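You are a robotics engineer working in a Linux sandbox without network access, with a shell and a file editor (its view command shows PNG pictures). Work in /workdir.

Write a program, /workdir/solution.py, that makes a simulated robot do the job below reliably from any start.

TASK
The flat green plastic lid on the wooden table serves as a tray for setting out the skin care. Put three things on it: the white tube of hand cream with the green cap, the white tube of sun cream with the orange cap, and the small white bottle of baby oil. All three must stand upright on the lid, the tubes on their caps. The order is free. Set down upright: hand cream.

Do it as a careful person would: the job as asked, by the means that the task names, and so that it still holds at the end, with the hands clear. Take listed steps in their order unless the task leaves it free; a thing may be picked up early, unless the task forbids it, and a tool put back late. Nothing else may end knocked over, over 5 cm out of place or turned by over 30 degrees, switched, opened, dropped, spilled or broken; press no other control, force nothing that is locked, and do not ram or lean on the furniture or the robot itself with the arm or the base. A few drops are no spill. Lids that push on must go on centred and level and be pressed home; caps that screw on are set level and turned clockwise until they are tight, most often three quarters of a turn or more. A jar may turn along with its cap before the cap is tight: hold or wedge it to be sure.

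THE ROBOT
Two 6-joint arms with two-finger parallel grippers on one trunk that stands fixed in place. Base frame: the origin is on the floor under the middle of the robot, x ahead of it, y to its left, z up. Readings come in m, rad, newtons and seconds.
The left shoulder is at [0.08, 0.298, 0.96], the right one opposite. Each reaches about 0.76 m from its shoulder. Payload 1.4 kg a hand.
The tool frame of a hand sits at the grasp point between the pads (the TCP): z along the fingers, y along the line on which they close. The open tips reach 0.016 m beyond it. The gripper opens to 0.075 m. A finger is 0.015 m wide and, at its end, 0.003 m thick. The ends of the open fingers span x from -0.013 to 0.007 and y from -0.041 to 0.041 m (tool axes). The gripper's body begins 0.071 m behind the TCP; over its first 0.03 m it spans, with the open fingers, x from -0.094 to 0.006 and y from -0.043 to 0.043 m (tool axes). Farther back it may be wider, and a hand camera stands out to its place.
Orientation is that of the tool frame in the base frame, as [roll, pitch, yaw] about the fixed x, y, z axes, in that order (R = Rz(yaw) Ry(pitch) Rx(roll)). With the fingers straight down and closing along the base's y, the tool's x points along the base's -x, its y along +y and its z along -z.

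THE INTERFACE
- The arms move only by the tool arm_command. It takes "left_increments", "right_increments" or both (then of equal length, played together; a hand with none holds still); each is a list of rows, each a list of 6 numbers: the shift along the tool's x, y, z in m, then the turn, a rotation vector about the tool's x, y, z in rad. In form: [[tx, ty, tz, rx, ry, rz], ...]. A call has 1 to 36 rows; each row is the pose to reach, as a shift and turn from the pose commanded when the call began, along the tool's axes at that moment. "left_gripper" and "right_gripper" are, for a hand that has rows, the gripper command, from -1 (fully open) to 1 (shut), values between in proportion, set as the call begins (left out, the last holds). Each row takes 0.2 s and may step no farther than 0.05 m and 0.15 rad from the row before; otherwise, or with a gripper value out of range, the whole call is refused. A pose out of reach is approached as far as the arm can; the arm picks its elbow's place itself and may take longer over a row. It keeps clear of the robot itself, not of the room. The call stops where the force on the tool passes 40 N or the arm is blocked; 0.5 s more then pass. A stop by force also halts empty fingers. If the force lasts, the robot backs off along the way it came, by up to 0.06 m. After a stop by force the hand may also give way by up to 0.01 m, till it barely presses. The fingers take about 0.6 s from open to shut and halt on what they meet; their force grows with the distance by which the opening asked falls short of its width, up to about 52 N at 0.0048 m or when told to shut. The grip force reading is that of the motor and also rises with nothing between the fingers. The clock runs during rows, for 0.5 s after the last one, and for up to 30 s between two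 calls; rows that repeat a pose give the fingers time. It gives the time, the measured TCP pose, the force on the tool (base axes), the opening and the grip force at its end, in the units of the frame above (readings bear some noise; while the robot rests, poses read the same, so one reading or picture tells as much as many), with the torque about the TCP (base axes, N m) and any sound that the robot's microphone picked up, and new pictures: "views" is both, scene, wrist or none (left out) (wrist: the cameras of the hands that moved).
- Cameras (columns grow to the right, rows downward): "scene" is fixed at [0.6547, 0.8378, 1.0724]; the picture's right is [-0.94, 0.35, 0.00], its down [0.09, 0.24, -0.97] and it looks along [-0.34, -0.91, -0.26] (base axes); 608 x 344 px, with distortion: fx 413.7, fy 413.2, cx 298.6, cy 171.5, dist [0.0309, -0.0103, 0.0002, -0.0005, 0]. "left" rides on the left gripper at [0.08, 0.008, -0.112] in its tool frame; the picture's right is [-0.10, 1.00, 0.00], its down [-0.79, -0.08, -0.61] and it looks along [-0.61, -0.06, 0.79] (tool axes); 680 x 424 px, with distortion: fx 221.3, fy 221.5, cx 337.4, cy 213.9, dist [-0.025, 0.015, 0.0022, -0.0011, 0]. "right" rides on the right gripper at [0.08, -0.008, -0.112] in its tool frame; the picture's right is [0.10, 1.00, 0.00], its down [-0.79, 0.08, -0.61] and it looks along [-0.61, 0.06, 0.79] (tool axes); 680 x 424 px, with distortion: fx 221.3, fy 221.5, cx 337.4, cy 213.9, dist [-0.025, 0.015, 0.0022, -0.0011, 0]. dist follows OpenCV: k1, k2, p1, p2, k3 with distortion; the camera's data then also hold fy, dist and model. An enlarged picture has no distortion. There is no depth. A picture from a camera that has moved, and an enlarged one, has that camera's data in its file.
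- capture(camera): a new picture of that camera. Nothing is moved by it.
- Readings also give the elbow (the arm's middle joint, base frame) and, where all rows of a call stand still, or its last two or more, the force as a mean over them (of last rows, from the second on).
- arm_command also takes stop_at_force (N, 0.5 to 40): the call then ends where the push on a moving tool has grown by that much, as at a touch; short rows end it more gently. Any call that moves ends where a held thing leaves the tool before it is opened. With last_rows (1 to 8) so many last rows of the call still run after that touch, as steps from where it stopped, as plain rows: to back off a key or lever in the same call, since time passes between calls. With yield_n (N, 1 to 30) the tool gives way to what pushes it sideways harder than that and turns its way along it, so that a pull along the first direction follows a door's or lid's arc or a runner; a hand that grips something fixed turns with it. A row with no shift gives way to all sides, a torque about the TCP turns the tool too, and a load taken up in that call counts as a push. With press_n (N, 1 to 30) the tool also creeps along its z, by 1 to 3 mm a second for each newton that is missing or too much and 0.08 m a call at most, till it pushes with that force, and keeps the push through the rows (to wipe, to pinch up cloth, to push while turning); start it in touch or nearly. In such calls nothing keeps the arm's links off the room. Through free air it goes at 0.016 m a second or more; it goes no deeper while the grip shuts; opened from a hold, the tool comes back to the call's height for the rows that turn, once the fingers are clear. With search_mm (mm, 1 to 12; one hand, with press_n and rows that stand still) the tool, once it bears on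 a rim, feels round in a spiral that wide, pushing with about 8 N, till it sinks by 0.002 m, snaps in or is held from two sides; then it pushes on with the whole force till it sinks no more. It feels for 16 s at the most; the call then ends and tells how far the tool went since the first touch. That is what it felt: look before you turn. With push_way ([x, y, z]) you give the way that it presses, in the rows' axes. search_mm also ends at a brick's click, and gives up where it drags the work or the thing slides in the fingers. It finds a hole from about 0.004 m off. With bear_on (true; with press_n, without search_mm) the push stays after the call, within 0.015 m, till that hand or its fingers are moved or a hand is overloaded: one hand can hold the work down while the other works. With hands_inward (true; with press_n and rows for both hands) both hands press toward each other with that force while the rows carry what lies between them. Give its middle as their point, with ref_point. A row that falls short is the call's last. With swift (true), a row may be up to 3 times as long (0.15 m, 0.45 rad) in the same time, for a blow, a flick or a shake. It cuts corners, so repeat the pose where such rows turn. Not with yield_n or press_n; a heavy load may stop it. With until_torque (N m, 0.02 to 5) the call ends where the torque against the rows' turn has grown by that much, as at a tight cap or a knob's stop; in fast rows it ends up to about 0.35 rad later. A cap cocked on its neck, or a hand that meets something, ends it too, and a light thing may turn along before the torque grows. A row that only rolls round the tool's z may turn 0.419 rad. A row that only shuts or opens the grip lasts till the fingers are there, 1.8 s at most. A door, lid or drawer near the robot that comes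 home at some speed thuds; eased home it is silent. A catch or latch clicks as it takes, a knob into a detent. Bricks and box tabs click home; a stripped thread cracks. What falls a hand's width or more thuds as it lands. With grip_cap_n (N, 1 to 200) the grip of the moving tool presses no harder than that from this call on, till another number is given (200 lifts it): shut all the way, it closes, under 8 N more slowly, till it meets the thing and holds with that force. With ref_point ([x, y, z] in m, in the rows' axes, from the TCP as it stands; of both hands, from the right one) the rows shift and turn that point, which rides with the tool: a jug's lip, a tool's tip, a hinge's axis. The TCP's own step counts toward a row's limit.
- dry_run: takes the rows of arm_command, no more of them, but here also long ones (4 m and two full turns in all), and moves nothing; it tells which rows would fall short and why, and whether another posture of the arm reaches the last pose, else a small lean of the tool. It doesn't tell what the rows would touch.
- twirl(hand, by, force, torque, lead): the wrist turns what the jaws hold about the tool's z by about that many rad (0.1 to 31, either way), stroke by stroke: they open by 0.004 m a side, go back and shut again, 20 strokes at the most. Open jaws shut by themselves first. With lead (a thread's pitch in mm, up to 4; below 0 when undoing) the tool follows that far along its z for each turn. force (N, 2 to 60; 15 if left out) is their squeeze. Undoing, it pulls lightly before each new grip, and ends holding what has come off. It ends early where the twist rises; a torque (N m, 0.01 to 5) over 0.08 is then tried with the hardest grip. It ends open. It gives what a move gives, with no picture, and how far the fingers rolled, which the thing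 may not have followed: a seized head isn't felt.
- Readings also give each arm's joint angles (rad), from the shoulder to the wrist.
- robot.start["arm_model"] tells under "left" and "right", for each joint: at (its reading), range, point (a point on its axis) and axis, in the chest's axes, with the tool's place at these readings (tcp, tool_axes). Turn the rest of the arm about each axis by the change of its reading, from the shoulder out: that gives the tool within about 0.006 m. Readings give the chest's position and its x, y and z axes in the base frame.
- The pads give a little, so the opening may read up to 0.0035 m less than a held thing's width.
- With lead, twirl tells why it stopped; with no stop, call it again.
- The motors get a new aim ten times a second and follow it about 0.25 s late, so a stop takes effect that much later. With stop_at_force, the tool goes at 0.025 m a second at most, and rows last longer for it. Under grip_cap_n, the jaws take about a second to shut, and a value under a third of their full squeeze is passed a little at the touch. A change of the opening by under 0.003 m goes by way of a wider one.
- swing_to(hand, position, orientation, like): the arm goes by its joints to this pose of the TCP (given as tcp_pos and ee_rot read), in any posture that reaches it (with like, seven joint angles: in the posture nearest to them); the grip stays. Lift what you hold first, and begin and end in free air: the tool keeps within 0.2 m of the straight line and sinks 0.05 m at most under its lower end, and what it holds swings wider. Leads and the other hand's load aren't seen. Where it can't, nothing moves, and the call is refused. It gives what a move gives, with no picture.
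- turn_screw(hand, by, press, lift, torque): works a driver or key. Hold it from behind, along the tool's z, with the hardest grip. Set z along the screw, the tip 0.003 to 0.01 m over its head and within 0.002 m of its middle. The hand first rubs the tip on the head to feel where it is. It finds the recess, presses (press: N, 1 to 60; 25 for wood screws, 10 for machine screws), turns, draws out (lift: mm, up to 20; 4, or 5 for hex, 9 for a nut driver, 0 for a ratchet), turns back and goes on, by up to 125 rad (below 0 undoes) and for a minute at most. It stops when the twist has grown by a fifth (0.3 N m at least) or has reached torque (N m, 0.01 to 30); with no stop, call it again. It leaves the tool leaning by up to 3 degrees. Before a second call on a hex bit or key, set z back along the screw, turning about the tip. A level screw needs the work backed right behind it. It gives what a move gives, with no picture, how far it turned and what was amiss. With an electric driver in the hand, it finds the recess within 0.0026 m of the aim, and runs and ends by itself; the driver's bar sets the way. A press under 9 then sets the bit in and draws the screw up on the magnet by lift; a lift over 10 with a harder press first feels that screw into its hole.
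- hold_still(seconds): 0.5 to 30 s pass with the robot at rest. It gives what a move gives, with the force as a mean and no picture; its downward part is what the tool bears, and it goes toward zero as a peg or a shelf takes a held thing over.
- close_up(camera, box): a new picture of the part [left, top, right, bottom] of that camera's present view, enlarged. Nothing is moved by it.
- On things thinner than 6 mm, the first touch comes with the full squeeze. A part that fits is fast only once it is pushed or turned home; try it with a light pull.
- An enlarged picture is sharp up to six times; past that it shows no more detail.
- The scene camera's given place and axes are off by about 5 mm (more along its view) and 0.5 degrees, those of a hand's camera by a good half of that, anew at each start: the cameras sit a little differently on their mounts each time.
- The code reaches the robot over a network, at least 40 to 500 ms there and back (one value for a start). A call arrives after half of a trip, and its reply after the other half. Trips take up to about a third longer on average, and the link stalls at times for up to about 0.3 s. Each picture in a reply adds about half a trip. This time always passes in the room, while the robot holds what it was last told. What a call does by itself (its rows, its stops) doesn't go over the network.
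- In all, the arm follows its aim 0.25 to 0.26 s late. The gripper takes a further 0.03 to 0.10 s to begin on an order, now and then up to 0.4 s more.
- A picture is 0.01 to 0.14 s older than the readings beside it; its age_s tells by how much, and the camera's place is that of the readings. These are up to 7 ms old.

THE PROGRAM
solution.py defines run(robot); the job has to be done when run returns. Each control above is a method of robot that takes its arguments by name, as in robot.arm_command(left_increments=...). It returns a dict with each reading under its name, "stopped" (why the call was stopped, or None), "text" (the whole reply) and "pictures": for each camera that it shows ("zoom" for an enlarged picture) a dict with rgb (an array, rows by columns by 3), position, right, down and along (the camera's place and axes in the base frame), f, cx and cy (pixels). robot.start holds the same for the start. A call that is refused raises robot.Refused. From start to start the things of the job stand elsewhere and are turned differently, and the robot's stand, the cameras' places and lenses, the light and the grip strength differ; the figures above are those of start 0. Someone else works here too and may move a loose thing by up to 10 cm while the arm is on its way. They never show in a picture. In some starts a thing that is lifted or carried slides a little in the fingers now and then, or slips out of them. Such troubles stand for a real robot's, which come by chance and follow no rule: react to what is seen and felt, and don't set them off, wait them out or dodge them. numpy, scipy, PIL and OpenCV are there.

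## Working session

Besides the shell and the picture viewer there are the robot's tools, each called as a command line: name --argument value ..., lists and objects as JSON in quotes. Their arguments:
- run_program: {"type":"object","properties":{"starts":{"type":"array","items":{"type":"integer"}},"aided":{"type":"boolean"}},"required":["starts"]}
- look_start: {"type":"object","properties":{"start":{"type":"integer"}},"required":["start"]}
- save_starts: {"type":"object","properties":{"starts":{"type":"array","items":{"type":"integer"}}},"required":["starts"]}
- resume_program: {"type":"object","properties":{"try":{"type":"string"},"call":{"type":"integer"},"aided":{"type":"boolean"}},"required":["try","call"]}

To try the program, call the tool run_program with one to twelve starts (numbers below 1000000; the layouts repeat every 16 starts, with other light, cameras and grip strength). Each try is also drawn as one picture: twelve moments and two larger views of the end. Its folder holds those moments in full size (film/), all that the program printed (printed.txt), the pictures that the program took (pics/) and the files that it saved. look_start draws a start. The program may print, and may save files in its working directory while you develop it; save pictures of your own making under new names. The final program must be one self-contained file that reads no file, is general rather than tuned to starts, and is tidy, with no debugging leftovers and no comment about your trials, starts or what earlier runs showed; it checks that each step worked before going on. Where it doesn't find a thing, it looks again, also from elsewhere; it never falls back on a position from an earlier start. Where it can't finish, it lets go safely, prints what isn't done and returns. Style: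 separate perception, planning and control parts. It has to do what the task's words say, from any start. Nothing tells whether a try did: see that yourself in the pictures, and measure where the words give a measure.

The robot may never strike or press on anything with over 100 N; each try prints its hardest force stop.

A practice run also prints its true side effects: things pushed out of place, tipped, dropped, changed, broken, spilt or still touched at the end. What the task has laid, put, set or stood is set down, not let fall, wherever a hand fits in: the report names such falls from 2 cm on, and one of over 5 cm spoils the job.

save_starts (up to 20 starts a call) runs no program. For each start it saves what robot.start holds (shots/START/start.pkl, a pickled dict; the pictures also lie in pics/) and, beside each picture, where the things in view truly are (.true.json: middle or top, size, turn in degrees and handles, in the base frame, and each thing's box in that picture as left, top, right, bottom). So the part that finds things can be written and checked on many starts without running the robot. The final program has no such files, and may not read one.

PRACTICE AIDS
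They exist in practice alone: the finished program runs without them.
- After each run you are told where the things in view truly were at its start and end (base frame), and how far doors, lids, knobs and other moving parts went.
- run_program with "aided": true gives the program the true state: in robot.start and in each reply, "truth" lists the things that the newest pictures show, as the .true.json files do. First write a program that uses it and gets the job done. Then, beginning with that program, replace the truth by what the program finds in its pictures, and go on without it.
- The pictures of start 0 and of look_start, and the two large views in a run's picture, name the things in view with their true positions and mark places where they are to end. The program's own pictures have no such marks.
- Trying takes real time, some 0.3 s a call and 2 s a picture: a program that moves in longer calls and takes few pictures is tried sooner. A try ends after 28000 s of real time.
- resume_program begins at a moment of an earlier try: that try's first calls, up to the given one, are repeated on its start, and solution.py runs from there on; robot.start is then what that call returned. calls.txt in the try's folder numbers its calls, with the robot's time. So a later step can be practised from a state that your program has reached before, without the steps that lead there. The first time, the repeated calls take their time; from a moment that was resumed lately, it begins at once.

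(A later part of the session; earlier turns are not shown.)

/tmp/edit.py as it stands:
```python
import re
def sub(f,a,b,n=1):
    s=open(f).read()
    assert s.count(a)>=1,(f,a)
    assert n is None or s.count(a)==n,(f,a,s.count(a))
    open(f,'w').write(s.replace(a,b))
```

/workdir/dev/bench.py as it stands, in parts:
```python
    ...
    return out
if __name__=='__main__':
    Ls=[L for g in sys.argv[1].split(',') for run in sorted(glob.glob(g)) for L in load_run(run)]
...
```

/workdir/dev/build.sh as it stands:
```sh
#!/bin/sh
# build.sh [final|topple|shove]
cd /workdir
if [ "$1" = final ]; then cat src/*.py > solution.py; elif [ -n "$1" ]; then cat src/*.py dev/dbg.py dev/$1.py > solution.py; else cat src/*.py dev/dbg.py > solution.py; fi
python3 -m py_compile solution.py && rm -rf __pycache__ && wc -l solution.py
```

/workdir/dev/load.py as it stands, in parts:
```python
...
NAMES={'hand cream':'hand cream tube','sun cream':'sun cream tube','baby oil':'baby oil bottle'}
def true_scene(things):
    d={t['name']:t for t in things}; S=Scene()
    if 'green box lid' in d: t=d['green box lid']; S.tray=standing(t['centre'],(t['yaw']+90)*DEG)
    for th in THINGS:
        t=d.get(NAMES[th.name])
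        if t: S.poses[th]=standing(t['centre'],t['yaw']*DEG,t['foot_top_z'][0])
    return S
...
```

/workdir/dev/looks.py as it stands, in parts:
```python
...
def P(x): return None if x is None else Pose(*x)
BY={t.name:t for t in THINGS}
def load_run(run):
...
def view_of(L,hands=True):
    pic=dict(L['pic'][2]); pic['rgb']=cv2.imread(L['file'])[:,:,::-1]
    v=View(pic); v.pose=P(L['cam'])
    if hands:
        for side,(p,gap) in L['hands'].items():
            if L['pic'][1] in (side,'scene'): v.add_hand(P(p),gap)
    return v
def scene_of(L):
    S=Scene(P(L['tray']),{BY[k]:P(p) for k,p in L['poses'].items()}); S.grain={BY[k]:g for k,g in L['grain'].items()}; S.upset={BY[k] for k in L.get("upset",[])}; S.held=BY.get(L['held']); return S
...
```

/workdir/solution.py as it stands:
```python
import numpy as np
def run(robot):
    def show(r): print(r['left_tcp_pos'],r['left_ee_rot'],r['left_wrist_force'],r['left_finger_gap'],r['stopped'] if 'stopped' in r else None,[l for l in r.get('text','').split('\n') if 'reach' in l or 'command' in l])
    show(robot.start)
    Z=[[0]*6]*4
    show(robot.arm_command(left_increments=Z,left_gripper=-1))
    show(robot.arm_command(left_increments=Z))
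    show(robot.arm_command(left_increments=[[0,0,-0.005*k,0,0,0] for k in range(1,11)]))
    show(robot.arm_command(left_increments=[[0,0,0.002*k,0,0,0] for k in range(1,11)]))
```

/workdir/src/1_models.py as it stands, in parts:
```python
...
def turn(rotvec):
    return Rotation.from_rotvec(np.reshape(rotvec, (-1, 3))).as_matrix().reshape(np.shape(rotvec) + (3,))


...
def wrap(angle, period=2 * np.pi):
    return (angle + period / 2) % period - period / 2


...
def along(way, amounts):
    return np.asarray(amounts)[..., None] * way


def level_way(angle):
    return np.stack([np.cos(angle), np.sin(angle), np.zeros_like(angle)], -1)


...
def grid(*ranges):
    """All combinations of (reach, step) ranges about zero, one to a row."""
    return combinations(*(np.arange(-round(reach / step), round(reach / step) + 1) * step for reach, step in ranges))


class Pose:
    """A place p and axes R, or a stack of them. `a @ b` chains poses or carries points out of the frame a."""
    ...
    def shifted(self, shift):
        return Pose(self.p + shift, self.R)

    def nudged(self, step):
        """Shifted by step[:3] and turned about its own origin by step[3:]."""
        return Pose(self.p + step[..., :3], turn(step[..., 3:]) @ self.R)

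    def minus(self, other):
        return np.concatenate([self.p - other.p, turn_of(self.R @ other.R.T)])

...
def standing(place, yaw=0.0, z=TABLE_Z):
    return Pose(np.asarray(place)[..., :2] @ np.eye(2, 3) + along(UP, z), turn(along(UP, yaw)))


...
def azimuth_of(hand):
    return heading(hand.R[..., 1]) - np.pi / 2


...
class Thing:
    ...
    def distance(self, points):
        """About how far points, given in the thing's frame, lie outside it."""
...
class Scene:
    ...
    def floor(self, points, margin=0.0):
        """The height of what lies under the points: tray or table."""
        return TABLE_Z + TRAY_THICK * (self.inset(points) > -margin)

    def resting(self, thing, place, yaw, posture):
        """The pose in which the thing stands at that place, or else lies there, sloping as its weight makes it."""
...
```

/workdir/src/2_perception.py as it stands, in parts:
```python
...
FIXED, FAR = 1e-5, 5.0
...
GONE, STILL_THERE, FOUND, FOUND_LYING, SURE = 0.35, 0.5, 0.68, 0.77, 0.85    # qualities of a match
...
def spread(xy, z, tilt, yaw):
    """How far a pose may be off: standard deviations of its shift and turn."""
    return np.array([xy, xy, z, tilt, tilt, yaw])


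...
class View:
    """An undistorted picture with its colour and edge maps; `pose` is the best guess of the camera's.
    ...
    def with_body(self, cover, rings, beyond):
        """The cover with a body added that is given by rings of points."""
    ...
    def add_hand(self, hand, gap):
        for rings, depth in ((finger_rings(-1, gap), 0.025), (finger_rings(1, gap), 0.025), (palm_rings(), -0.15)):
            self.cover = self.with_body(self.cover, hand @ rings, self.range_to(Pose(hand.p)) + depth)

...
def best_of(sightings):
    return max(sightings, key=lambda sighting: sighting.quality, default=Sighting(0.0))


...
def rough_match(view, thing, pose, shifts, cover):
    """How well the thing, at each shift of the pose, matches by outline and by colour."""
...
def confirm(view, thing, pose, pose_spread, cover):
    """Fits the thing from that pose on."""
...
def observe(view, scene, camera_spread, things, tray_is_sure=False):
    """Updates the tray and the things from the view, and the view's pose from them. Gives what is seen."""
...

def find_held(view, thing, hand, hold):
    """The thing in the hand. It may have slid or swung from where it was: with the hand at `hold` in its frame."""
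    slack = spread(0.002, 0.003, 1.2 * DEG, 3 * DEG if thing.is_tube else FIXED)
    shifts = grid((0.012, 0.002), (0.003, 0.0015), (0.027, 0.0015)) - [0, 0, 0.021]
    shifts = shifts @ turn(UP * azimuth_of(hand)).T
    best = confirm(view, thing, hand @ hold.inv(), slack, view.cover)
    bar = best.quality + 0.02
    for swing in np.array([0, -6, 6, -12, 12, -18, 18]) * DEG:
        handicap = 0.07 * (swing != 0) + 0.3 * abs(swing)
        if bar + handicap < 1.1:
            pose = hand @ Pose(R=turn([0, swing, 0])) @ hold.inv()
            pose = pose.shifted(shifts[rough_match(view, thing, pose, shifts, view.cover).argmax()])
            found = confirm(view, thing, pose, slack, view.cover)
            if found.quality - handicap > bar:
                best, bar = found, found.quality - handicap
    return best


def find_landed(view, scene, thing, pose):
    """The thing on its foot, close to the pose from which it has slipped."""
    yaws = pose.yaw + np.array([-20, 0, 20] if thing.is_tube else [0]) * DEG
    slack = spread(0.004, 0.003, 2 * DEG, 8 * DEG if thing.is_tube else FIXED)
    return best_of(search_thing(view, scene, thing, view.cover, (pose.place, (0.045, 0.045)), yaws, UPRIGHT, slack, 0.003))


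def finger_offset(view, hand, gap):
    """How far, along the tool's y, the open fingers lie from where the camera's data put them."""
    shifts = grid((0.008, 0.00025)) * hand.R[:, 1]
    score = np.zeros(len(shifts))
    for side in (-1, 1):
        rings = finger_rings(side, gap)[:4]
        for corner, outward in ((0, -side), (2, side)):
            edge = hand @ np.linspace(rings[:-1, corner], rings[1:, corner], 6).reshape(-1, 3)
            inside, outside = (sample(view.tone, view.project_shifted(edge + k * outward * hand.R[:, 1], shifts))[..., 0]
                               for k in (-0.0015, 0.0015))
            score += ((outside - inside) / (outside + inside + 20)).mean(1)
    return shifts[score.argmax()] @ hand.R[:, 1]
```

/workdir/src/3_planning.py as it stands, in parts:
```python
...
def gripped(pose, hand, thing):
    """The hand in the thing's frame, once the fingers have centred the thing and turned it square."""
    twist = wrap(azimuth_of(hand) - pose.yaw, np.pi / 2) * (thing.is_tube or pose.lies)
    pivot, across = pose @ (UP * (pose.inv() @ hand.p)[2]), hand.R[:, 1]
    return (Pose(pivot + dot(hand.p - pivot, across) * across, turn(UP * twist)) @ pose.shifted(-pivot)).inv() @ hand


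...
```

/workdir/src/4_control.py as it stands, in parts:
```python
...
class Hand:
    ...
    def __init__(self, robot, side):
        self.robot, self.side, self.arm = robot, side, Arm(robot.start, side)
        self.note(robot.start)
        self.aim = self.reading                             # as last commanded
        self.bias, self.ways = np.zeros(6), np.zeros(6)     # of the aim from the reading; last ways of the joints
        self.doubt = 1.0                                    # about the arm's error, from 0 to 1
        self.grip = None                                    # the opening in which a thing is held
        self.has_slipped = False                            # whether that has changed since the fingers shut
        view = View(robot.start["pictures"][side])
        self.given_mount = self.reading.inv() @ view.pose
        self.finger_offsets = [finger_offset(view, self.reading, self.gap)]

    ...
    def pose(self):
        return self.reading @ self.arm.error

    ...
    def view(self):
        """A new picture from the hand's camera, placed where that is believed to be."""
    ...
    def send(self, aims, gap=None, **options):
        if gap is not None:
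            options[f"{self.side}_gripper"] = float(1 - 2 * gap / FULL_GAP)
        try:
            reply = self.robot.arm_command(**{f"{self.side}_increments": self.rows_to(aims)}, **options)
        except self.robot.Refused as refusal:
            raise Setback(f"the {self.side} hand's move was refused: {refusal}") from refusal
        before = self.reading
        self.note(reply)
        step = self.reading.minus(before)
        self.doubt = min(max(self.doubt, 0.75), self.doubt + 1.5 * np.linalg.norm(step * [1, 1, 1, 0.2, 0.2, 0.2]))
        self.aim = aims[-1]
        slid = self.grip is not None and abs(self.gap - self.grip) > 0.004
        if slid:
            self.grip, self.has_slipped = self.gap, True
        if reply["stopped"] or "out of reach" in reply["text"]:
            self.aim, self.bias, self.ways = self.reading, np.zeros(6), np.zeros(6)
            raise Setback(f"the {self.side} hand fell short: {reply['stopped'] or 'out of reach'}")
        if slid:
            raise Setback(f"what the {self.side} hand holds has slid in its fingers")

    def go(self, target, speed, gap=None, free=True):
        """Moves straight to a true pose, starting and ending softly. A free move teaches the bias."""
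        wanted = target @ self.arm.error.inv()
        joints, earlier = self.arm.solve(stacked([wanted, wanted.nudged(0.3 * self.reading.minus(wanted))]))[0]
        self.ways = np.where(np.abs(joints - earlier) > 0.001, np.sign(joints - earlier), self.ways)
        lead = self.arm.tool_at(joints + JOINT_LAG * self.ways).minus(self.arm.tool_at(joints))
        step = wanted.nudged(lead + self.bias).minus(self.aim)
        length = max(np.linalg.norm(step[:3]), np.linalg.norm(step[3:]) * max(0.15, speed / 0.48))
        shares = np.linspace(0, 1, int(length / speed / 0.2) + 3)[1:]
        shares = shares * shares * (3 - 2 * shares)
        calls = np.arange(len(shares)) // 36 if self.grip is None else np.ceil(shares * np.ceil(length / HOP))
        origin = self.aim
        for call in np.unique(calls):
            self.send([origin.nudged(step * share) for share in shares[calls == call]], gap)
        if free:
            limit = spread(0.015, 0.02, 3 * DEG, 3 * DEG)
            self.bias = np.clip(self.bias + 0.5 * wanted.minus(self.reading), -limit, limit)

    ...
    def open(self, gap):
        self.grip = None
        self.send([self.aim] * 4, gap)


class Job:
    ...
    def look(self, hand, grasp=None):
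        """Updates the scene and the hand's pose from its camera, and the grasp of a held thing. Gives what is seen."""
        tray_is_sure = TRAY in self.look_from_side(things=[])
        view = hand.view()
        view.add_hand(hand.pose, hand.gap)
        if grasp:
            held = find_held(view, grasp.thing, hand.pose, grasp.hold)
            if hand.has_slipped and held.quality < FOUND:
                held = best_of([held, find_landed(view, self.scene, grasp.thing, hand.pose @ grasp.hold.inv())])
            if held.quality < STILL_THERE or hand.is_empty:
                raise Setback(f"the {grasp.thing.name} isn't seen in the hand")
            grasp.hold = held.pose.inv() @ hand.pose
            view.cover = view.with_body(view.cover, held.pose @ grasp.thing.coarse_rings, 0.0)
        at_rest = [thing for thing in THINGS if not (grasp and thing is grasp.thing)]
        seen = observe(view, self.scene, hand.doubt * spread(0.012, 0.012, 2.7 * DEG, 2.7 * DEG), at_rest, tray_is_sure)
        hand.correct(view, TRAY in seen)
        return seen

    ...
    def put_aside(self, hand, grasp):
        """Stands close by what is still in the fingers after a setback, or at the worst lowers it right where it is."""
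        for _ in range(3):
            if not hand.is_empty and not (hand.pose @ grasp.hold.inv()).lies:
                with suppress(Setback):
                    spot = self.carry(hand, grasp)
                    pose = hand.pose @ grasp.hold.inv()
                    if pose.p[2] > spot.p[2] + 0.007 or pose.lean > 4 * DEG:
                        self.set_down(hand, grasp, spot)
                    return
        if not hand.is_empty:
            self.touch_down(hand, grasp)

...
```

```bash
cd /workdir; python3 - <<'E'
exec(open('/tmp/edit.py').read())
f='src/2_perception.py'
s=open(f).read(); a=s.index('def find_landed'); b=s.index('def finger_offset')
s=s[:a]+'''def find_landed(view, scene, thing, pose):
    """The thing on its foot, close to the pose from which it has slipped. It may lean on the fingers."""
    rest = scene.resting(thing, pose.place, pose.yaw, UPRIGHT)
    shifts = grid((0.045, 0.003), (0.045, 0.003), (0.004, 0.004))
    slack = spread(0.004, 0.003, 3 * DEG, 8 * DEG if thing.is_tube else FIXED)
    guesses = []
    for lean in grid((8, 8), (8, 8), (20 * thing.is_tube, 20)) * DEG:
        guess = Pose(rest.p, turn(lean) @ rest.R)
        score = rough_match(view, thing, guess, shifts, view.cover)
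        guesses.append((score.max(), guess.shifted(shifts[score.argmax()])))
    guesses.sort(key=lambda guess: -guess[0])
    return best_of(confirm(view, thing, guess, slack, view.cover) for _, guess in guesses[:5])


'''+s[b:]
open(f,'w').write(s)
f='src/4_control.py'
sub(f,'''pose.lean > 4 * DEG:''','''pose.lean > 8 * DEG:''')
sub(f,'''        self.doubt = 1.0                                    # about''','''        self.was_stopped = False                            # and the aim is no longer known for sure
        self.doubt = 1.0                                    # about''')
sub(f,'''            self.aim, self.bias, self.ways = self.reading, np.zeros(6), np.zeros(6)
''','''            self.aim, self.bias, self.ways, self.was_stopped = self.reading, np.zeros(6), np.zeros(6), True
''')
sub(f,'''        if free:
            limit''','''        if free and self.was_stopped:
            self.aim, self.was_stopped = self.aim.nudged(self.reading.minus(wanted)), False
        elif free:
            limit''')
E
cat > dev/h1.py <<'E'
exec(open('/workdir/dev/looks.py').read())
def rd(r): return Pose(r['left_tcp_pos'],Rotation.from_euler('xyz',r['left_ee_rot']).as_matrix())
for run,n0,r0,r1,name,file in (('runs/016_start47',97,96,98,'sun cream','123_left'),('runs/019_start59',40,38,43,'baby oil','053_left'),('runs/019_start59',19,17,22,'baby oil','028_left')):
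    D=pickle.load(open(f'{run}/looks.pkl','rb')); L=[L for L in D['looks'] if L['pic'][0]==n0][0]; th=BY[name]; hand0=P(L['hands']['left'][0])
    hold=P(L['hold']) if L['held'] else gripped(P(L['poses'][name]),hand0,th)
    err=rd(D['log'][r0]).inv()@hand0; hand=rd(D['log'][r1])@err; mount=hand0.inv()@P(L['cam'])
    pic=dict(L['pic'][2]); pic['rgb']=cv2.imread(f'{run}/pics/{file}.png')[:,:,::-1]
    v=View(pic); v.pose=hand@mount; v.add_hand(hand,D['log'][r1]['left_finger_gap']); t0=time.time()
    s=find_landed(v,scene_of(L),th,hand@hold.inv()); print(round(s.quality,2),round(s.seen,2),s.pose@[0,0,.068]*1000,s.pose.yaw/DEG,s.pose.lean/DEG,time.time()-t0,[t for t in D['log'][r1]['truth'] if name[:3] in t['name']][0])
E
export OMP_NUM_THREADS=1 OPENBLAS_NUM_THREADS=1; timeout 100 python3 dev/h1.py | cut -c1-300; sed -n '/^15[5-9] /,/^24[0-9] /p' runs/019_start59/log.txt | grep -E "held|SETB|TRUTH|shut|==" | cut -c1-220
```

```text
0.56 0.83 [501.9  40.6 818.5] 28.538078660806374 11.781637992335032 0.8358705043792725 {'name': 'sun cream tube', 'centre': [0.427, 0.018, 0.823], 'size': [0.062, 0.04, 0.14], 'yaw': -143.0, 'tilt': 2, 'foot_top_z': [0.751, 0.894]}
0.91 1.0 [455.2  79.6 822.1] 0.08146899885299215 11.18857361436016 0.27977824211120605 {'name': 'baby oil bottle', 'centre': [0.442, 0.07, 0.82], 'size': [0.048, 0.048, 0.133], 'yaw': 85.0, 'tilt': 10, 'foot_top_z': [0.749, 0.892]}
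0.85 1.0 [463.8  76.7 819.3] 0.5605533349787987 2.7312612827329024 0.2771313190460205 {'name': 'baby oil bottle', 'centre': [0.452, 0.063, 0.819], 'size': [0.048, 0.048, 0.133], 'yaw': 80.0, 'tilt': 0, 'foot_top_z': [0.752, 0.885]}
158  201.8 == take
159  207.0   shut -> 0.0253
161  210.6    !! arm_command stopped in row 4 (right hand): the held thing left the tool; the commanded pose is now the measured one []
161  210.6 SETBACK the right hand fell short: stopped in row 4 (right hand): the held thing left the tool; the commanded pose is now the measured one
161  210.6 == put_aside
161  210.6 == carry
163  210.6 look right side1/0.97/0.9 tray=0 d[0 0 0 0 0 0] || held q0.94 z2 lean5.5 hold[6 3 126] t39 TRUE z-0 tilt0
163  210.6 == set_down
166  213.0 look right side1/0.97/0.9 tray=0 d[0 0 0 0 0 0] || held q0.92 z7 lean0.4 hold[5 3 126] t39 TRUE z4 tilt6
167  216.2 == let_go
168  218.4    TRUTH moved hand cream tube [0.56, -0.295, 0.823] -> [0.556, -0.29, 0.822] -64.0 0
172  223.5 == reach_for hand cream right out(0.05, 0.05) gap0.068
188  237.6 == take
189  242.6   shut -> 0.0235
191  246.1 SETBACK what the right hand holds has slid in its fingers
191  246.1 == put_aside
191  246.1 == carry
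193  246.1 look right side1/0.97/0.9 tray=1 d[0 -0 0 -0 0 -0] || held q0.75 z13 lean0.2 hold[10 -1 118] t45 TRUE z1 tilt2
193  246.1 == set_down
198  250.9 look right side1/0.97/0.9 tray=1 d[0 -0 0 0 -0 -0] || held q0.73 z12 lean0.9 hold[10 -1 118] t45 TRUE z-0 tilt1
199  254.2 == let_go
205  262.5 == reach_for hand cream right out(0.05, 0.05) gap0.068
219  274.2 == take
220  279.9   shut -> 0.0219
223  283.5 == carry
225  283.5 look right side1/0.97/0.9 tray=0 d[0 0 0 0 0 0] || held q0.98 z34 lean0.7 hold[4 4 94] t55 TRUE z32 tilt0
227  288.7 SETBACK what the right hand holds has slid in its fingers
227  288.7 == put_aside
227  288.7 == carry
229  288.7 look right side1/0.97/0.9 tray=1 d[0 -3 -2 -1 1 -0] || held q0.87 z3 lean12.4 hold[5 1 133] t43 TRUE z-0 tilt1
229  288.7 == set_down
232  291.6 look right side1/0.97/0.9 tray=1 d[0 2 1 -0 0 0] || held q0.98 z9 lean0.6 hold[7 1 136] t44 TRUE z4 tilt13
233  294.7 == let_go
234  296.9    TRUTH moved hand cream tube [0.641, -0.282, 0.824] -> [0.632, -0.272, 0.822] -41.0 0
238  302.2 == reach_for hand cream right out(0.05, 0.05) gap0.068
```

```bash
cd /workdir; export OMP_NUM_THREADS=1 OPENBLAS_NUM_THREADS=1; cp src/2_perception.py /tmp/p.bak; R='runs/011*,runs/014*,runs/015*,runs/017*,runs/018*,runs/019*'; timeout 280 python3 dev/held.py "$R" > /tmp/h_a.txt; sed -i 's/for swing in np.array(\[0, -6, 6, -12, 12, -18, 18\]) \* DEG:/for swing in np.array([0]) * DEG:/' src/2_perception.py; timeout 280 python3 dev/held.py "$R" > /tmp/h_b.txt; cp /tmp/p.bak src/2_perception.py; for f in a b; do head -2 /tmp/h_$f.txt; python3 - <<E
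import re
for l in open('/tmp/h_$f.txt').readlines()[2:]:
    q,dz,lean,true=map(float,re.search(r'q([-\d.]+) dz([-\d]+) lean([\d.]+) true(\d+)',l).groups())
    if abs(lean-true)>4.5 or q<0.6 or abs(dz)>9: print(l,end='')
E
done
```

```text
(no output)
```

```bash
cd /workdir; export OMP_NUM_THREADS=1 OPENBLAS_NUM_THREADS=1; cmp /tmp/p.bak src/2_perception.py; cat > dev/held2.py <<'E'
# held2.py: find_held with and without swings, judged by the hand pose logged after the look
exec(open('/workdir/dev/looks.py').read())
from multiprocessing import Pool
import inspect
cv2.setNumThreads(1)
src=open('/workdir/src/2_perception.py').read(); a=src.index('def find_held'); b=src.index('def find_landed')
exec(src[a:b].replace('find_held','find_held0').replace('[0, -6, 6, -12, 12, -18, 18]','[0]'))
def one(run):
    out=[]; last=None; holds=None
    for L in load_run(run):
        if L['pic'][1]=='scene': continue
        if not L['held'] or not L['hold']: last=None; continue
        th=BY[L['held']]; hand=P(L['hands'][L['pic'][1]][0]); v=view_of(L); gap=L['hands'][L['pic'][1]][1]
        if last is not th: holds=[P(L['hold'])]*2
        last=th; t=L['truth'][NAMES[th.name]]; S=scene_of(L); p0=v.pose; row=[]
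        ss=[f(v,th,hand,h) for f,h in zip((find_held,find_held0),holds)]; holds=[s.pose.inv()@hand for s in ss]
        v.cover=v.with_body(v.cover,ss[0].pose@th.coarse_rings,0); observe(v,S,L['spread'],[])
        for s in ss:
            p=v.pose@p0.inv()@s.pose; row+=[s.quality,((p@[0,0,th.height/2])[2]-t['centre'][2])*1000,p.lean/DEG]
        out.append((run[5:],L['n'],th.name,gap*1000,t['tilt'],*row))
    return out
if __name__=='__main__':
    with Pool(2) as p: R=[r for rs in p.map(one,[r for g in sys.argv[1].split(',') for r in sorted(glob.glob(g))],1) for r in rs]
    print(len(R))
    for r in R:
        if abs(r[7]-r[10])>2 or min(r[5],r[8])<0.6 or abs(r[4]-r[10])>5: print('%s %d %s gap%.0f true%d | swing q%.2f dz%.0f lean%.0f | none q%.2f dz%.0f lean%.0f'%r)
E
timeout 550 python3 dev/held2.py 'runs/011*,runs/014*,runs/015*,runs/016*,runs/017*,runs/018*,runs/019*'
```

```text
529
011_start16 21 baby oil gap47 true1 | swing q0.58 dz2 lean1 | none q0.57 dz2 lean1
011_start18 19 baby oil gap47 true1 | swing q0.60 dz0 lean1 | none q0.60 dz0 lean1
011_start21 17 hand cream gap23 true1 | swing q0.80 dz-0 lean5 | none q0.65 dz6 lean1
011_start21 25 hand cream gap23 true7 | swing q0.80 dz1 lean0 | none q0.77 dz-1 lean6
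011_start21 28 hand cream gap23 true6 | swing q0.84 dz2 lean1 | none q0.89 dz0 lean6
011_start22 18 baby oil gap25 true0 | swing q0.72 dz-5 lean5 | none q0.61 dz-5 lean1
011_start22 41 baby oil gap48 true1 | swing q0.79 dz1 lean5 | none q0.68 dz-3 lean1
011_start22 48 baby oil gap47 true7 | swing q0.95 dz-2 lean3 | none q0.94 dz-2 lean7
011_start22 50 baby oil gap47 true6 | swing q0.94 dz-3 lean1 | none q0.95 dz-3 lean6
011_start25 32 hand cream gap22 true0 | swing q0.99 dz1 lean6 | none q0.86 dz-1 lean0
011_start25 35 hand cream gap22 true6 | swing q0.99 dz1 lean0 | none q0.90 dz-2 lean6
014_start0 21 baby oil gap47 true1 | swing q0.58 dz-0 lean2 | none q0.58 dz-0 lean2
015_start2 41 baby oil gap46 true1 | swing q0.59 dz0 lean0 | none q0.58 dz0 lean0
015_start2 96 baby oil gap48 true90 | swing q0.55 dz-0 lean90 | none q0.54 dz-0 lean90
015_start5 17 hand cream gap22 true1 | swing q0.91 dz7 lean7 | none q0.78 dz-1 lean1
015_start5 27 hand cream gap22 true5 | swing q0.89 dz7 lean1 | none q0.88 dz-3 lean6
015_start5 29 hand cream gap22 true5 | swing q0.88 dz7 lean0 | none q0.89 dz-3 lean7
015_start6 145 sun cream gap48 true98 | swing q1.12 dz1 lean97 | none q1.00 dz-1 lean100
015_start8 74 sun cream gap43 true99 | swing q1.01 dz2 lean96 | none q0.82 dz4 lean99
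016_start38 19 baby oil gap47 true1 | swing q0.90 dz0 lean5 | none q0.77 dz0 lean0
016_start38 26 baby oil gap47 true7 | swing q0.93 dz-1 lean1 | none q0.97 dz-2 lean6
016_start38 30 baby oil gap47 true7 | swing q0.97 dz-2 lean0 | none q0.98 dz-2 lean4
016_start47 49 baby oil gap47 true1 | swing q0.55 dz-5 lean1 | none q0.55 dz-5 lean1
016_start47 51 baby oil gap47 true1 | swing q0.57 dz-5 lean0 | none q0.56 dz-5 lean0
017_start51 22 baby oil gap47 true1 | swing q0.58 dz-2 lean0 | none q0.58 dz-2 lean0
017_start51 88 hand cream gap36 true13 | swing q0.27 dz2 lean1 | none q0.26 dz1 lean1
019_start57 77 baby oil gap25 true0 | swing q0.66 dz-1 lean5 | none q0.55 dz1 lean1
019_start59 163 hand cream gap12 true0 | swing q0.94 dz2 lean6 | none q0.84 dz9 lean0
019_start59 166 hand cream gap12 true6 | swing q0.92 dz3 lean0 | none q0.91 dz-5 lean6
019_start59 229 hand cream gap9 true1 | swing q0.87 dz3 lean12 | none q0.66 dz13 lean1
019_start59 232 hand cream gap9 true13 | swing q0.97 dz5 lean1 | none q0.99 dz3 lean12
```

```bash
cd /workdir; python3 - <<'E'
exec(open('/tmp/edit.py').read())
f='src/2_perception.py'
s=open(f).read(); a=s.index('def find_held'); b=s.index('def finger_offset')
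s=s[:a]+'''def confirm_best(view, thing, pose, shifts, slack):
    """Fits the thing from the best of these shifts of the pose on."""
    best = shifts[rough_match(view, thing, pose, shifts, view.cover).argmax()]
    return confirm(view, thing, pose.shifted(best), slack, view.cover)


def find_held(view, thing, hand, hold):
    """The thing in the hand. It may have slid from where it was: with the hand at `hold` in its frame."""
    pose, slack = hand @ hold.inv(), spread(0.002, 0.003, 1.2 * DEG, 3 * DEG if thing.is_tube else FIXED)
    shifts = grid((0.012, 0.002), (0.003, 0.0015), (0.027, 0.0015)) @ turn(UP * azimuth_of(hand)).T - 0.021 * UP
    kept, slid = confirm(view, thing, pose, slack, view.cover), confirm_best(view, thing, pose, shifts, slack)
    return slid if slid.quality > kept.quality + 0.02 else kept


def find_landed(view, scene, thing, hand, hold):
    """The same for a thing that has slipped onto its foot. It may be left behind, or lean sideways on the fingers."""
    pose, slack = hand @ hold.inv(), spread(0.004, 0.003, 2 * DEG, 8 * DEG if thing.is_tube else FIXED)
    shifts = grid((0.044, 0.002), (0.024, 0.0015), (0.004, 0.004)) @ turn(UP * azimuth_of(hand)).T
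    shifts[:, 2] += scene.floor(pose.place + shifts) - TABLE_Z
    sightings = []
    for lean in along(level_way(azimuth_of(hand)), np.arange(-10, 11, 5) * DEG):
        guess = standing(pose.place, pose.yaw).nudged(np.r_[0, 0, 0, lean])
        at_fingers = thing.distance(guess.inv() @ (hand.p - shifts)) < 0.02
        if at_fingers.any():
            sightings.append(confirm_best(view, thing, guess, shifts[at_fingers], slack))
    return best_of(sightings)


'''+s[b:]
open(f,'w').write(s)
f='src/4_control.py'
sub(f,'''            if hand.has_slipped and held.quality < FOUND:
                held = best_of([held, find_landed(view, self.scene, grasp.thing, hand.pose @ grasp.hold.inv())])
''','''            if hand.has_slipped:
                held = best_of([held, find_landed(view, self.scene, grasp.thing, hand.pose, grasp.hold)])
''')
sub(f,'''pose.p[2] > spot.p[2] + 0.007 or pose.lean > 8 * DEG:''','''pose.p[2] > spot.p[2] + 0.008 or pose.lean > 11 * DEG:''')
E
cat > dev/h1.py <<'E'
# h1.py: all looks right after a slip: find_held and find_landed against the truth
exec(open('/workdir/dev/looks.py').read())
def rd(r,s): return Pose(r[s+'_tcp_pos'],Rotation.from_euler('xyz',r[s+'_ee_rot']).as_matrix())
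def show(tag,v,S,th,hand,hold,t,al):
    line=f'{tag} {th.name} true tilt {t["tilt"]} z{(t["centre"][2]-.822+.004*(not th.is_tube))*1000:.0f}'
    for s in (find_held(v,th,hand,hold),find_landed(v,S,th,hand,hold)):
        if s.pose is not None: line+=f' | q{s.quality:.2f} e{((al@s.pose@[0,0,.07-.004*(not th.is_tube)])-t["centre"])*1000} lean{s.pose.lean/DEG:.0f}'
    print(line)
def align(L):
    T=true_scene(L['truth'].values()).tray; tr=P(L['tray']); return standing(T.p,tr.yaw+wrap(T.yaw-tr.yaw,np.pi))@tr.inv()
for run,n0,r0,r1,name,file in (('runs/016_start47',97,96,98,'sun cream','123_left'),('runs/019_start59',40,38,43,'baby oil','053_left')):
    D=pickle.load(open(f'{run}/looks.pkl','rb')); L=[L for L in D['looks'] if L['pic'][0]==n0][0]; th=BY[name]; hand0=P(L['hands']['left'][0])
    hold=P(L['hold']) if L['held'] else gripped(P(L['poses'][name]),hand0,th)
    err=rd(D['log'][r0],'left').inv()@hand0; hand=rd(D['log'][r1],'left')@err; mount=hand0.inv()@P(L['cam'])
    pic=dict(L['pic'][2]); pic['rgb']=cv2.imread(f'{run}/pics/{file}.png')[:,:,::-1]
    v=View(pic); v.pose=hand@mount; v.add_hand(hand,D['log'][r1]['left_finger_gap'])
    show(run,v,scene_of(L),th,hand,hold,[t for t in D['log'][r1]['truth'] if name[:3] in t['name']][0],align(L))
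for run in sorted(r for g in sys.argv[1].split(',') for r in glob.glob(g)):
    if 'put_aside' not in open(f'{run}/log.txt').read(): continue
    was=False
    for L in load_run(run):
        if L['pic'][1]=='scene': continue
        gap=L['hands'][L['pic'][1]][1]; slipped=L['held'] and L['hold'] and gap<(0.03 if 'oil' in L['held'] else 0.016)
        if slipped and not was: th=BY[L['held']]; show(f'{run} {L["n"]}',view_of(L),scene_of(L),th,P(L['hands'][L['pic'][1]][0]),P(L['hold']),L['truth'][NAMES[th.name]],align(L))
        was=slipped
E
export OMP_NUM_THREADS=1 OPENBLAS_NUM_THREADS=1; timeout 400 python3 dev/h1.py 'runs/01[1-9]*' | cut -c6-200
```

```text
016_start47 sun cream true tilt 2 z1 | q0.27 e[ 16.1   9.5 -11.5] lean1 | q0.52 e[26.9  9.3  0.7] lean9
019_start59 baby oil true tilt 10 z2 | q0.35 e[ 4.6 -3.5  0.6] lean2 | q0.91 e[ 2.5 -6.2  0.1] lean10
011_start18 76 hand cream true tilt 2 z1 | q0.71 e[-4.1  2.1  5.9] lean0 | q0.71 e[-4.3  2.3  4.4] lean0
011_start21 44 sun cream true tilt 0 z0 | q0.96 e[-4.8 -1.8  7.9] lean0 | q0.95 e[-3.6 -1.4  6.6] lean0
011_start22 18 baby oil true tilt 0 z1 | q0.61 e[ 7.   2.2 -7.2] lean1 | q1.02 e[-0.8 -1.5 -0.7] lean1
012_start2 26 baby oil true tilt 3 z1 | q0.89 e[-2.7  0.3 -0.2] lean4 | q0.90 e[-1.6  0.2 -0.5] lean3
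015_start2 20 baby oil true tilt 1 z1 | q0.83 e[-2.  -0.   0.8] lean1 | q0.82 e[-1.4 -0.1  0.8] lean1
016_start43 79 hand cream true tilt 2 z1 | q0.79 e[ 5.4 -4.2 -9. ] lean0 | q0.93 e[ 7.1  1.5 -3.8] lean4
016_start47 18 baby oil true tilt 0 z1 | q0.76 e[-0.9  0.6  0.6] lean1 | q0.76 e[-0.8  0.5  0.7] lean1
016_start47 124 sun cream true tilt 0 z0 | q0.96 e[-3.6 -0.6  5.5] lean0 | q0.96 e[-3.7 -0.6  5.5] lean0
018_start57 90 sun cream true tilt 3 z4 | q0.80 e[  58.8 -129.4    7.5] lean2 | q0.85 e[  56.  -134.7   -0.2] lean1
019_start57 77 baby oil true tilt 0 z1 | q0.55 e[ 7.6 -4.5 -0.5] lean1 | q0.70 e[ 0.3 -0.2 -1.8] lean1
019_start59 24 baby oil true tilt 0 z1 | q0.72 e[ 5.8 -3.5 -8.7] lean1 | q0.84 e[-0.   0.3 -1. ] lean2
019_start59 163 hand cream true tilt 0 z0 | q0.84 e[-7.6  7.5  9.1] lean0 | q0.99 e[-1.4  2.2 -0.3] lean1
019_start59 193 hand cream true tilt 2 z1 | q0.74 e[-8.8  9.  11.2] lean0 | q0.93 e[ 4.2  0.4 -6.1] lean4
019_start59 229 hand cream true tilt 1 z0 | q0.54 e[-19.9  17.4  16.5] lean1 | q0.94 e[-3.   8.   0.7] lean0
```

```bash
cd /workdir; dev/build.sh
```

```text
1654 solution.py
```

run_program --starts '[59,63,64,65,66,67,68,69,70,71,72,73]' --aided true

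```text
start 59: the program ran to its end; ended at 205 s after 152 calls; force stops 0; side effects: none; picture: runs/021_start59/film.png
truly, at the start (base frame, m): hand cream tube middle [0.549, -0.281, 0.822], turned -66.0 degrees; green box lid middle [0.7, 0.051, 0.759], turned -90.0 degrees; sun cream tube middle [0.478, -0.026, 0.822], turned 179.0 degrees; baby oil bottle middle [0.462, 0.056, 0.818], turned 79.0 degrees; lid middle [0.462, 0.056, 0.879], turned 79.0 degrees; clamp light button middle [0.353, 0.523, 0.846], slid to -0.0 (shut 0.0, open 0.003)
truly, at the end (base frame, m): hand cream tube middle [0.64, -0.054, 0.835], turned 22.0 degrees; green box lid middle [0.7, 0.051, 0.759], turned -90.0 degrees; sun cream tube middle [0.637, 0.047, 0.835], turned 165.0 degrees; baby oil bottle middle [0.664, 0.157, 0.832], turned 108.0 degrees
truly, parts that move: clamp light button slides from 0 (shut) to 3 (open) mm: -0 at the start, -0 to -0 on the way, -0 at the end
Trying again: what the left hand holds has slid in its fingers.

start 63: the program ran to its end; ended at 183 s after 125 calls; force stops 0; side effects: none; picture: runs/021_start63/film.png
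truly, at the start (base frame, m): hand cream tube middle [0.46, -0.052, 0.822], turned 82.0 degrees; green box lid middle [0.65, 0.108, 0.759], turned -90.0 degrees; sun cream tube middle [0.425, 0.032, 0.822], turned -143.0 degrees; baby oil bottle middle [0.435, 0.205, 0.818], turned 69.0 degrees; lid middle [0.435, 0.205, 0.879], turned 69.0 degrees
truly, at the end (base frame, m): hand cream tube middle [0.607, 0.009, 0.835], turned 34.0 degrees; green box lid middle [0.65, 0.108, 0.759], turned -90.0 degrees; sun cream tube middle [0.614, 0.104, 0.835], turned 165.0 degrees; baby oil bottle middle [0.653, 0.214, 0.832], turned 74.0 degrees; lid middle [0.653, 0.214, 0.893], turned 74.0 degrees

start 64: the program ran to its end; ended at 271 s after 174 calls; force stops 0; side effects: none; picture: runs/021_start64/film.png
truly, at the start (base frame, m): hand cream tube middle [0.489, -0.029, 0.822], turned -13.0 degrees; green box lid middle [0.6, 0.228, 0.759], turned -90.0 degrees; sun cream tube middle [0.358, 0.105, 0.822], turned 57.0 degrees; baby oil bottle middle [0.346, 0.356, 0.818], turned -167.0 degrees; lid middle [0.346, 0.356, 0.879], turned -167.0 degrees; clamp light button middle [0.253, 0.573, 0.846], slid to -0.0 (shut 0.0, open 0.003)
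truly, at the end (base frame, m): hand cream tube middle [0.602, 0.122, 0.835], turned -16.0 degrees; green box lid middle [0.6, 0.228, 0.759], turned -90.0 degrees; sun cream tube middle [0.584, 0.228, 0.835], turned 1.0 degrees; baby oil bottle middle [0.603, 0.332, 0.832], turned -131.0 degrees; clamp light button middle [0.253, 0.573, 0.846], slid to -0.0 (shut 0.0, open 0.003); lid middle [0.603, 0.332, 0.893], turned -131.0 degrees
truly, parts that move: clamp light button slides from 0 (shut) to 3 (open) mm: -0 at the start, -0 to -0 on the way, -0 at the end
Trying again: what the left hand holds has slid in its fingers.
Trying again: what the left hand holds has slid in its fingers.

start 65: the program ran to its end; ended at 165 s after 122 calls; force stops 0; side effects: none; picture: runs/021_start65/film.png
truly, at the start (base frame, m): hand cream tube middle [0.539, -0.168, 0.822], turned 155.0 degrees; green box lid middle [0.65, 0.133, 0.759], turned -90.0 degrees; sun cream tube middle [0.459, 0.127, 0.822], turned 167.0 degrees; baby oil bottle middle [0.388, 0.264, 0.818], turned -134.0 degrees; lid middle [0.388, 0.264, 0.879], turned -134.0 degrees; clamp light button middle [0.303, 0.523, 0.846], slid to -0.0 (shut 0.0, open 0.003)
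truly, at the end (base frame, m): hand cream tube middle [0.598, 0.036, 0.835], turned -152.0 degrees; green box lid middle [0.65, 0.133, 0.759], turned -90.0 degrees; sun cream tube middle [0.64, 0.131, 0.835], turned 162.0 degrees; baby oil bottle middle [0.651, 0.239, 0.832], turned -123.0 degrees; lid middle [0.651, 0.239, 0.893], turned -123.0 degrees
truly, parts that move: clamp light button slides from 0 (shut) to 3 (open) mm: -0 at the start, -0 to -0 on the way, -0 at the end

start 66: the program ran to its end; ended at 176 s after 126 calls; force stops 0; side effects: none; picture: runs/021_start66/film.png
truly, at the start (base frame, m): hand cream tube middle [0.639, -0.046, 0.822], turned 99.0 degrees; green box lid middle [0.7, 0.205, 0.759], turned -90.0 degrees; sun cream tube middle [0.459, 0.159, 0.822], turned -69.0 degrees; baby oil bottle middle [0.472, 0.291, 0.818], turned 129.0 degrees; lid middle [0.472, 0.291, 0.879], turned 129.0 degrees; clamp light button middle [0.353, 0.523, 0.846], slid to -0.0 (shut 0.0, open 0.003)
truly, at the end (base frame, m): hand cream tube middle [0.68, 0.1, 0.835], turned 178.0 degrees; green box lid middle [0.7, 0.205, 0.759], turned -90.0 degrees; sun cream tube middle [0.669, 0.2, 0.835], turned -16.0 degrees; baby oil bottle middle [0.677, 0.311, 0.832], turned 132.0 degrees; clamp light button middle [0.353, 0.523, 0.846], slid to -0.0 (shut 0.0, open 0.003); lid middle [0.677, 0.311, 0.893], turned 132.0 degrees
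truly, parts that move: clamp light button slides from 0 (shut) to 3 (open) mm: -0 at the start, -0 to -0 on the way, -0 at the end

start 67: the program ran to its end; ended at 168 s after 121 calls; force stops 0; side effects: none; picture: runs/021_start67/film.png
truly, at the start (base frame, m): hand cream tube middle [0.424, -0.137, 0.822], turned -15.0 degrees; green box lid middle [0.65, 0.113, 0.759], turned -90.0 degrees; sun cream tube middle [0.427, 0.083, 0.822], turned 50.0 degrees; baby oil bottle middle [0.454, 0.3, 0.818], turned 116.0 degrees; lid middle [0.454, 0.3, 0.879], turned 116.0 degrees
truly, at the end (base frame, m): hand cream tube middle [0.585, 0.007, 0.835], turned -21.0 degrees; green box lid middle [0.65, 0.113, 0.759], turned -90.0 degrees; sun cream tube middle [0.632, 0.115, 0.835], turned -11.0 degrees; baby oil bottle middle [0.652, 0.218, 0.832], turned 108.0 degrees; lid middle [0.652, 0.218, 0.893], turned 108.0 degrees

start 68: the program ran to its end; ended at 186 s after 132 calls; force stops 0; side effects: none; picture: runs/021_start68/film.png
truly, at the start (base frame, m): hand cream tube middle [0.455, -0.144, 0.822], turned -153.0 degrees; green box lid middle [0.604, 0.07, 0.759], turned -90.0 degrees; sun cream tube middle [0.393, -0.046, 0.822], turned 75.0 degrees; baby oil bottle middle [0.392, 0.04, 0.818], turned -130.0 degrees; lid middle [0.392, 0.04, 0.879], turned -130.0 degrees
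truly, at the end (base frame, m): hand cream tube middle [0.608, -0.031, 0.835], turned -153.0 degrees; green box lid middle [0.604, 0.07, 0.759], turned -90.0 degrees; sun cream tube middle [0.588, 0.07, 0.835], turned 151.0 degrees; baby oil bottle middle [0.605, 0.176, 0.832], turned -85.0 degrees; lid middle [0.605, 0.176, 0.893], turned -85.0 degrees
truly, parts that move: clamp light button slides from 0 (shut) to 3 (open) mm: -0 at the start, -0 to -0 on the way, -0 at the end

start 69: the program ran to its end; ended at 157 s after 121 calls; force stops 0; side effects: none; picture: runs/021_start69/film.png
truly, at the start (base frame, m): hand cream tube middle [0.39, -0.255, 0.822], turned -24.0 degrees; green box lid middle [0.65, -0.071, 0.759], turned -90.0 degrees; sun cream tube middle [0.432, -0.164, 0.822], turned 15.0 degrees; baby oil bottle middle [0.414, 0.021, 0.818], turned -71.0 degrees; lid middle [0.414, 0.021, 0.879], turned -71.0 degrees
truly, at the end (base frame, m): hand cream tube middle [0.659, -0.174, 0.835], turned 8.0 degrees; green box lid middle [0.65, -0.071, 0.759], turned -90.0 degrees; sun cream tube middle [0.638, -0.067, 0.835], turned 24.0 degrees; baby oil bottle middle [0.606, 0.035, 0.832], turned -59.0 degrees
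truly, parts that move: clamp light button slides from 0 (shut) to 3 (open) mm: -0 at the start, -0 to -0 on the way, -0 at the end

start 70: the program ran to its end; ended at 172 s after 136 calls; force stops 0; side effects: none; picture: runs/021_start70/film.png
truly, at the start (base frame, m): hand cream tube middle [0.386, -0.015, 0.822], turned 66.0 degrees; green box lid middle [0.6, 0.232, 0.759], turned -90.0 degrees; sun cream tube middle [0.422, 0.136, 0.822], turned 76.0 degrees; baby oil bottle middle [0.406, 0.411, 0.818], turned -108.0 degrees; lid middle [0.406, 0.411, 0.879], turned -108.0 degrees; clamp light button middle [0.253, 0.623, 0.846], slid to -0.0 (shut 0.0, open 0.003)
truly, at the end (base frame, m): hand cream tube middle [0.596, 0.13, 0.835], turned 165.0 degrees; green box lid middle [0.6, 0.232, 0.759], turned -90.0 degrees; sun cream tube middle [0.605, 0.234, 0.835], turned 168.0 degrees; baby oil bottle middle [0.603, 0.336, 0.832], turned -122.0 degrees; clamp light button middle [0.253, 0.623, 0.846], slid to -0.0 (shut 0.0, open 0.003); lid middle [0.603, 0.336, 0.893], turned -122.0 degrees
truly, parts that move: clamp light button slides from 0 (shut) to 3 (open) mm: -0 at the start, -0 to -0 on the way, -0 at the end

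start 71: the program ran to its end; ended at 186 s after 122 calls; force stops 0; side effects: none; picture: runs/021_start71/film.png
truly, at the start (base frame, m): hand cream tube middle [0.476, -0.141, 0.822], turned 150.0 degrees; green box lid middle [0.65, 0.027, 0.759], turned -90.0 degrees; sun cream tube middle [0.43, 0.017, 0.822], turned -147.0 degrees; baby oil bottle middle [0.473, 0.105, 0.818], turned 14.0 degrees; lid middle [0.473, 0.105, 0.879], turned 14.0 degrees; clamp light button middle [0.303, 0.573, 0.846], slid to -0.0 (shut 0.0, open 0.003)
truly, at the end (base frame, m): hand cream tube middle [0.624, -0.079, 0.835], turned -164.0 degrees; green box lid middle [0.65, 0.027, 0.759], turned -90.0 degrees; sun cream tube middle [0.612, 0.021, 0.835], turned 162.0 degrees; baby oil bottle middle [0.655, 0.131, 0.832], turned 47.0 degrees
truly, parts that move: clamp light button slides from 0 (shut) to 3 (open) mm: -0 at the start, -0 to -0 on the way, -0 at the end

start 72: the program ran to its end; ended at 222 s after 153 calls; force stops 0; side effects: none; picture: runs/021_start72/film.png
truly, at the start (base frame, m): hand cream tube middle [0.504, -0.143, 0.822], turned 2.0 degrees; green box lid middle [0.712, 0.12, 0.759], turned -90.0 degrees; sun cream tube middle [0.436, 0.134, 0.822], turned 90.0 degrees; baby oil bottle middle [0.405, 0.215, 0.818], turned -178.0 degrees; lid middle [0.405, 0.215, 0.879], turned -178.0 degrees
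truly, at the end (base frame, m): hand cream tube middle [0.645, 0.021, 0.835], turned 23.0 degrees; green box lid middle [0.712, 0.12, 0.759], turned -90.0 degrees; sun cream tube middle [0.649, 0.117, 0.835], turned 158.0 degrees; baby oil bottle middle [0.67, 0.224, 0.832], turned -159.0 degrees; lid middle [0.67, 0.224, 0.893], turned -159.0 degrees
Trying again: what the right hand holds has slid in its fingers.

start 73: the program ran to its end; ended at 235 s after 129 calls; force stops 0; side effects: none; picture: runs/021_start73/film.png
truly, at the start (base frame, m): hand cream tube middle [0.413, -0.227, 0.822], turned 27.0 degrees; green box lid middle [0.65, -0.023, 0.759], turned -90.0 degrees; sun cream tube middle [0.394, -0.064, 0.822], turned -116.0 degrees; baby oil bottle middle [0.406, 0.051, 0.818], turned -3.0 degrees; lid middle [0.406, 0.051, 0.879], turned -3.0 degrees
truly, at the end (base frame, m): hand cream tube middle [0.656, -0.126, 0.835], turned 18.0 degrees; green box lid middle [0.65, -0.023, 0.759], turned -90.0 degrees; sun cream tube middle [0.609, -0.023, 0.835], turned -155.0 degrees; baby oil bottle middle [0.627, 0.082, 0.832], turned 14.0 degrees
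truly, parts that move: clamp light button slides from 0 (shut) to 3 (open) mm: -0 at the start, -0 to -0 on the way, -0 at the end
```

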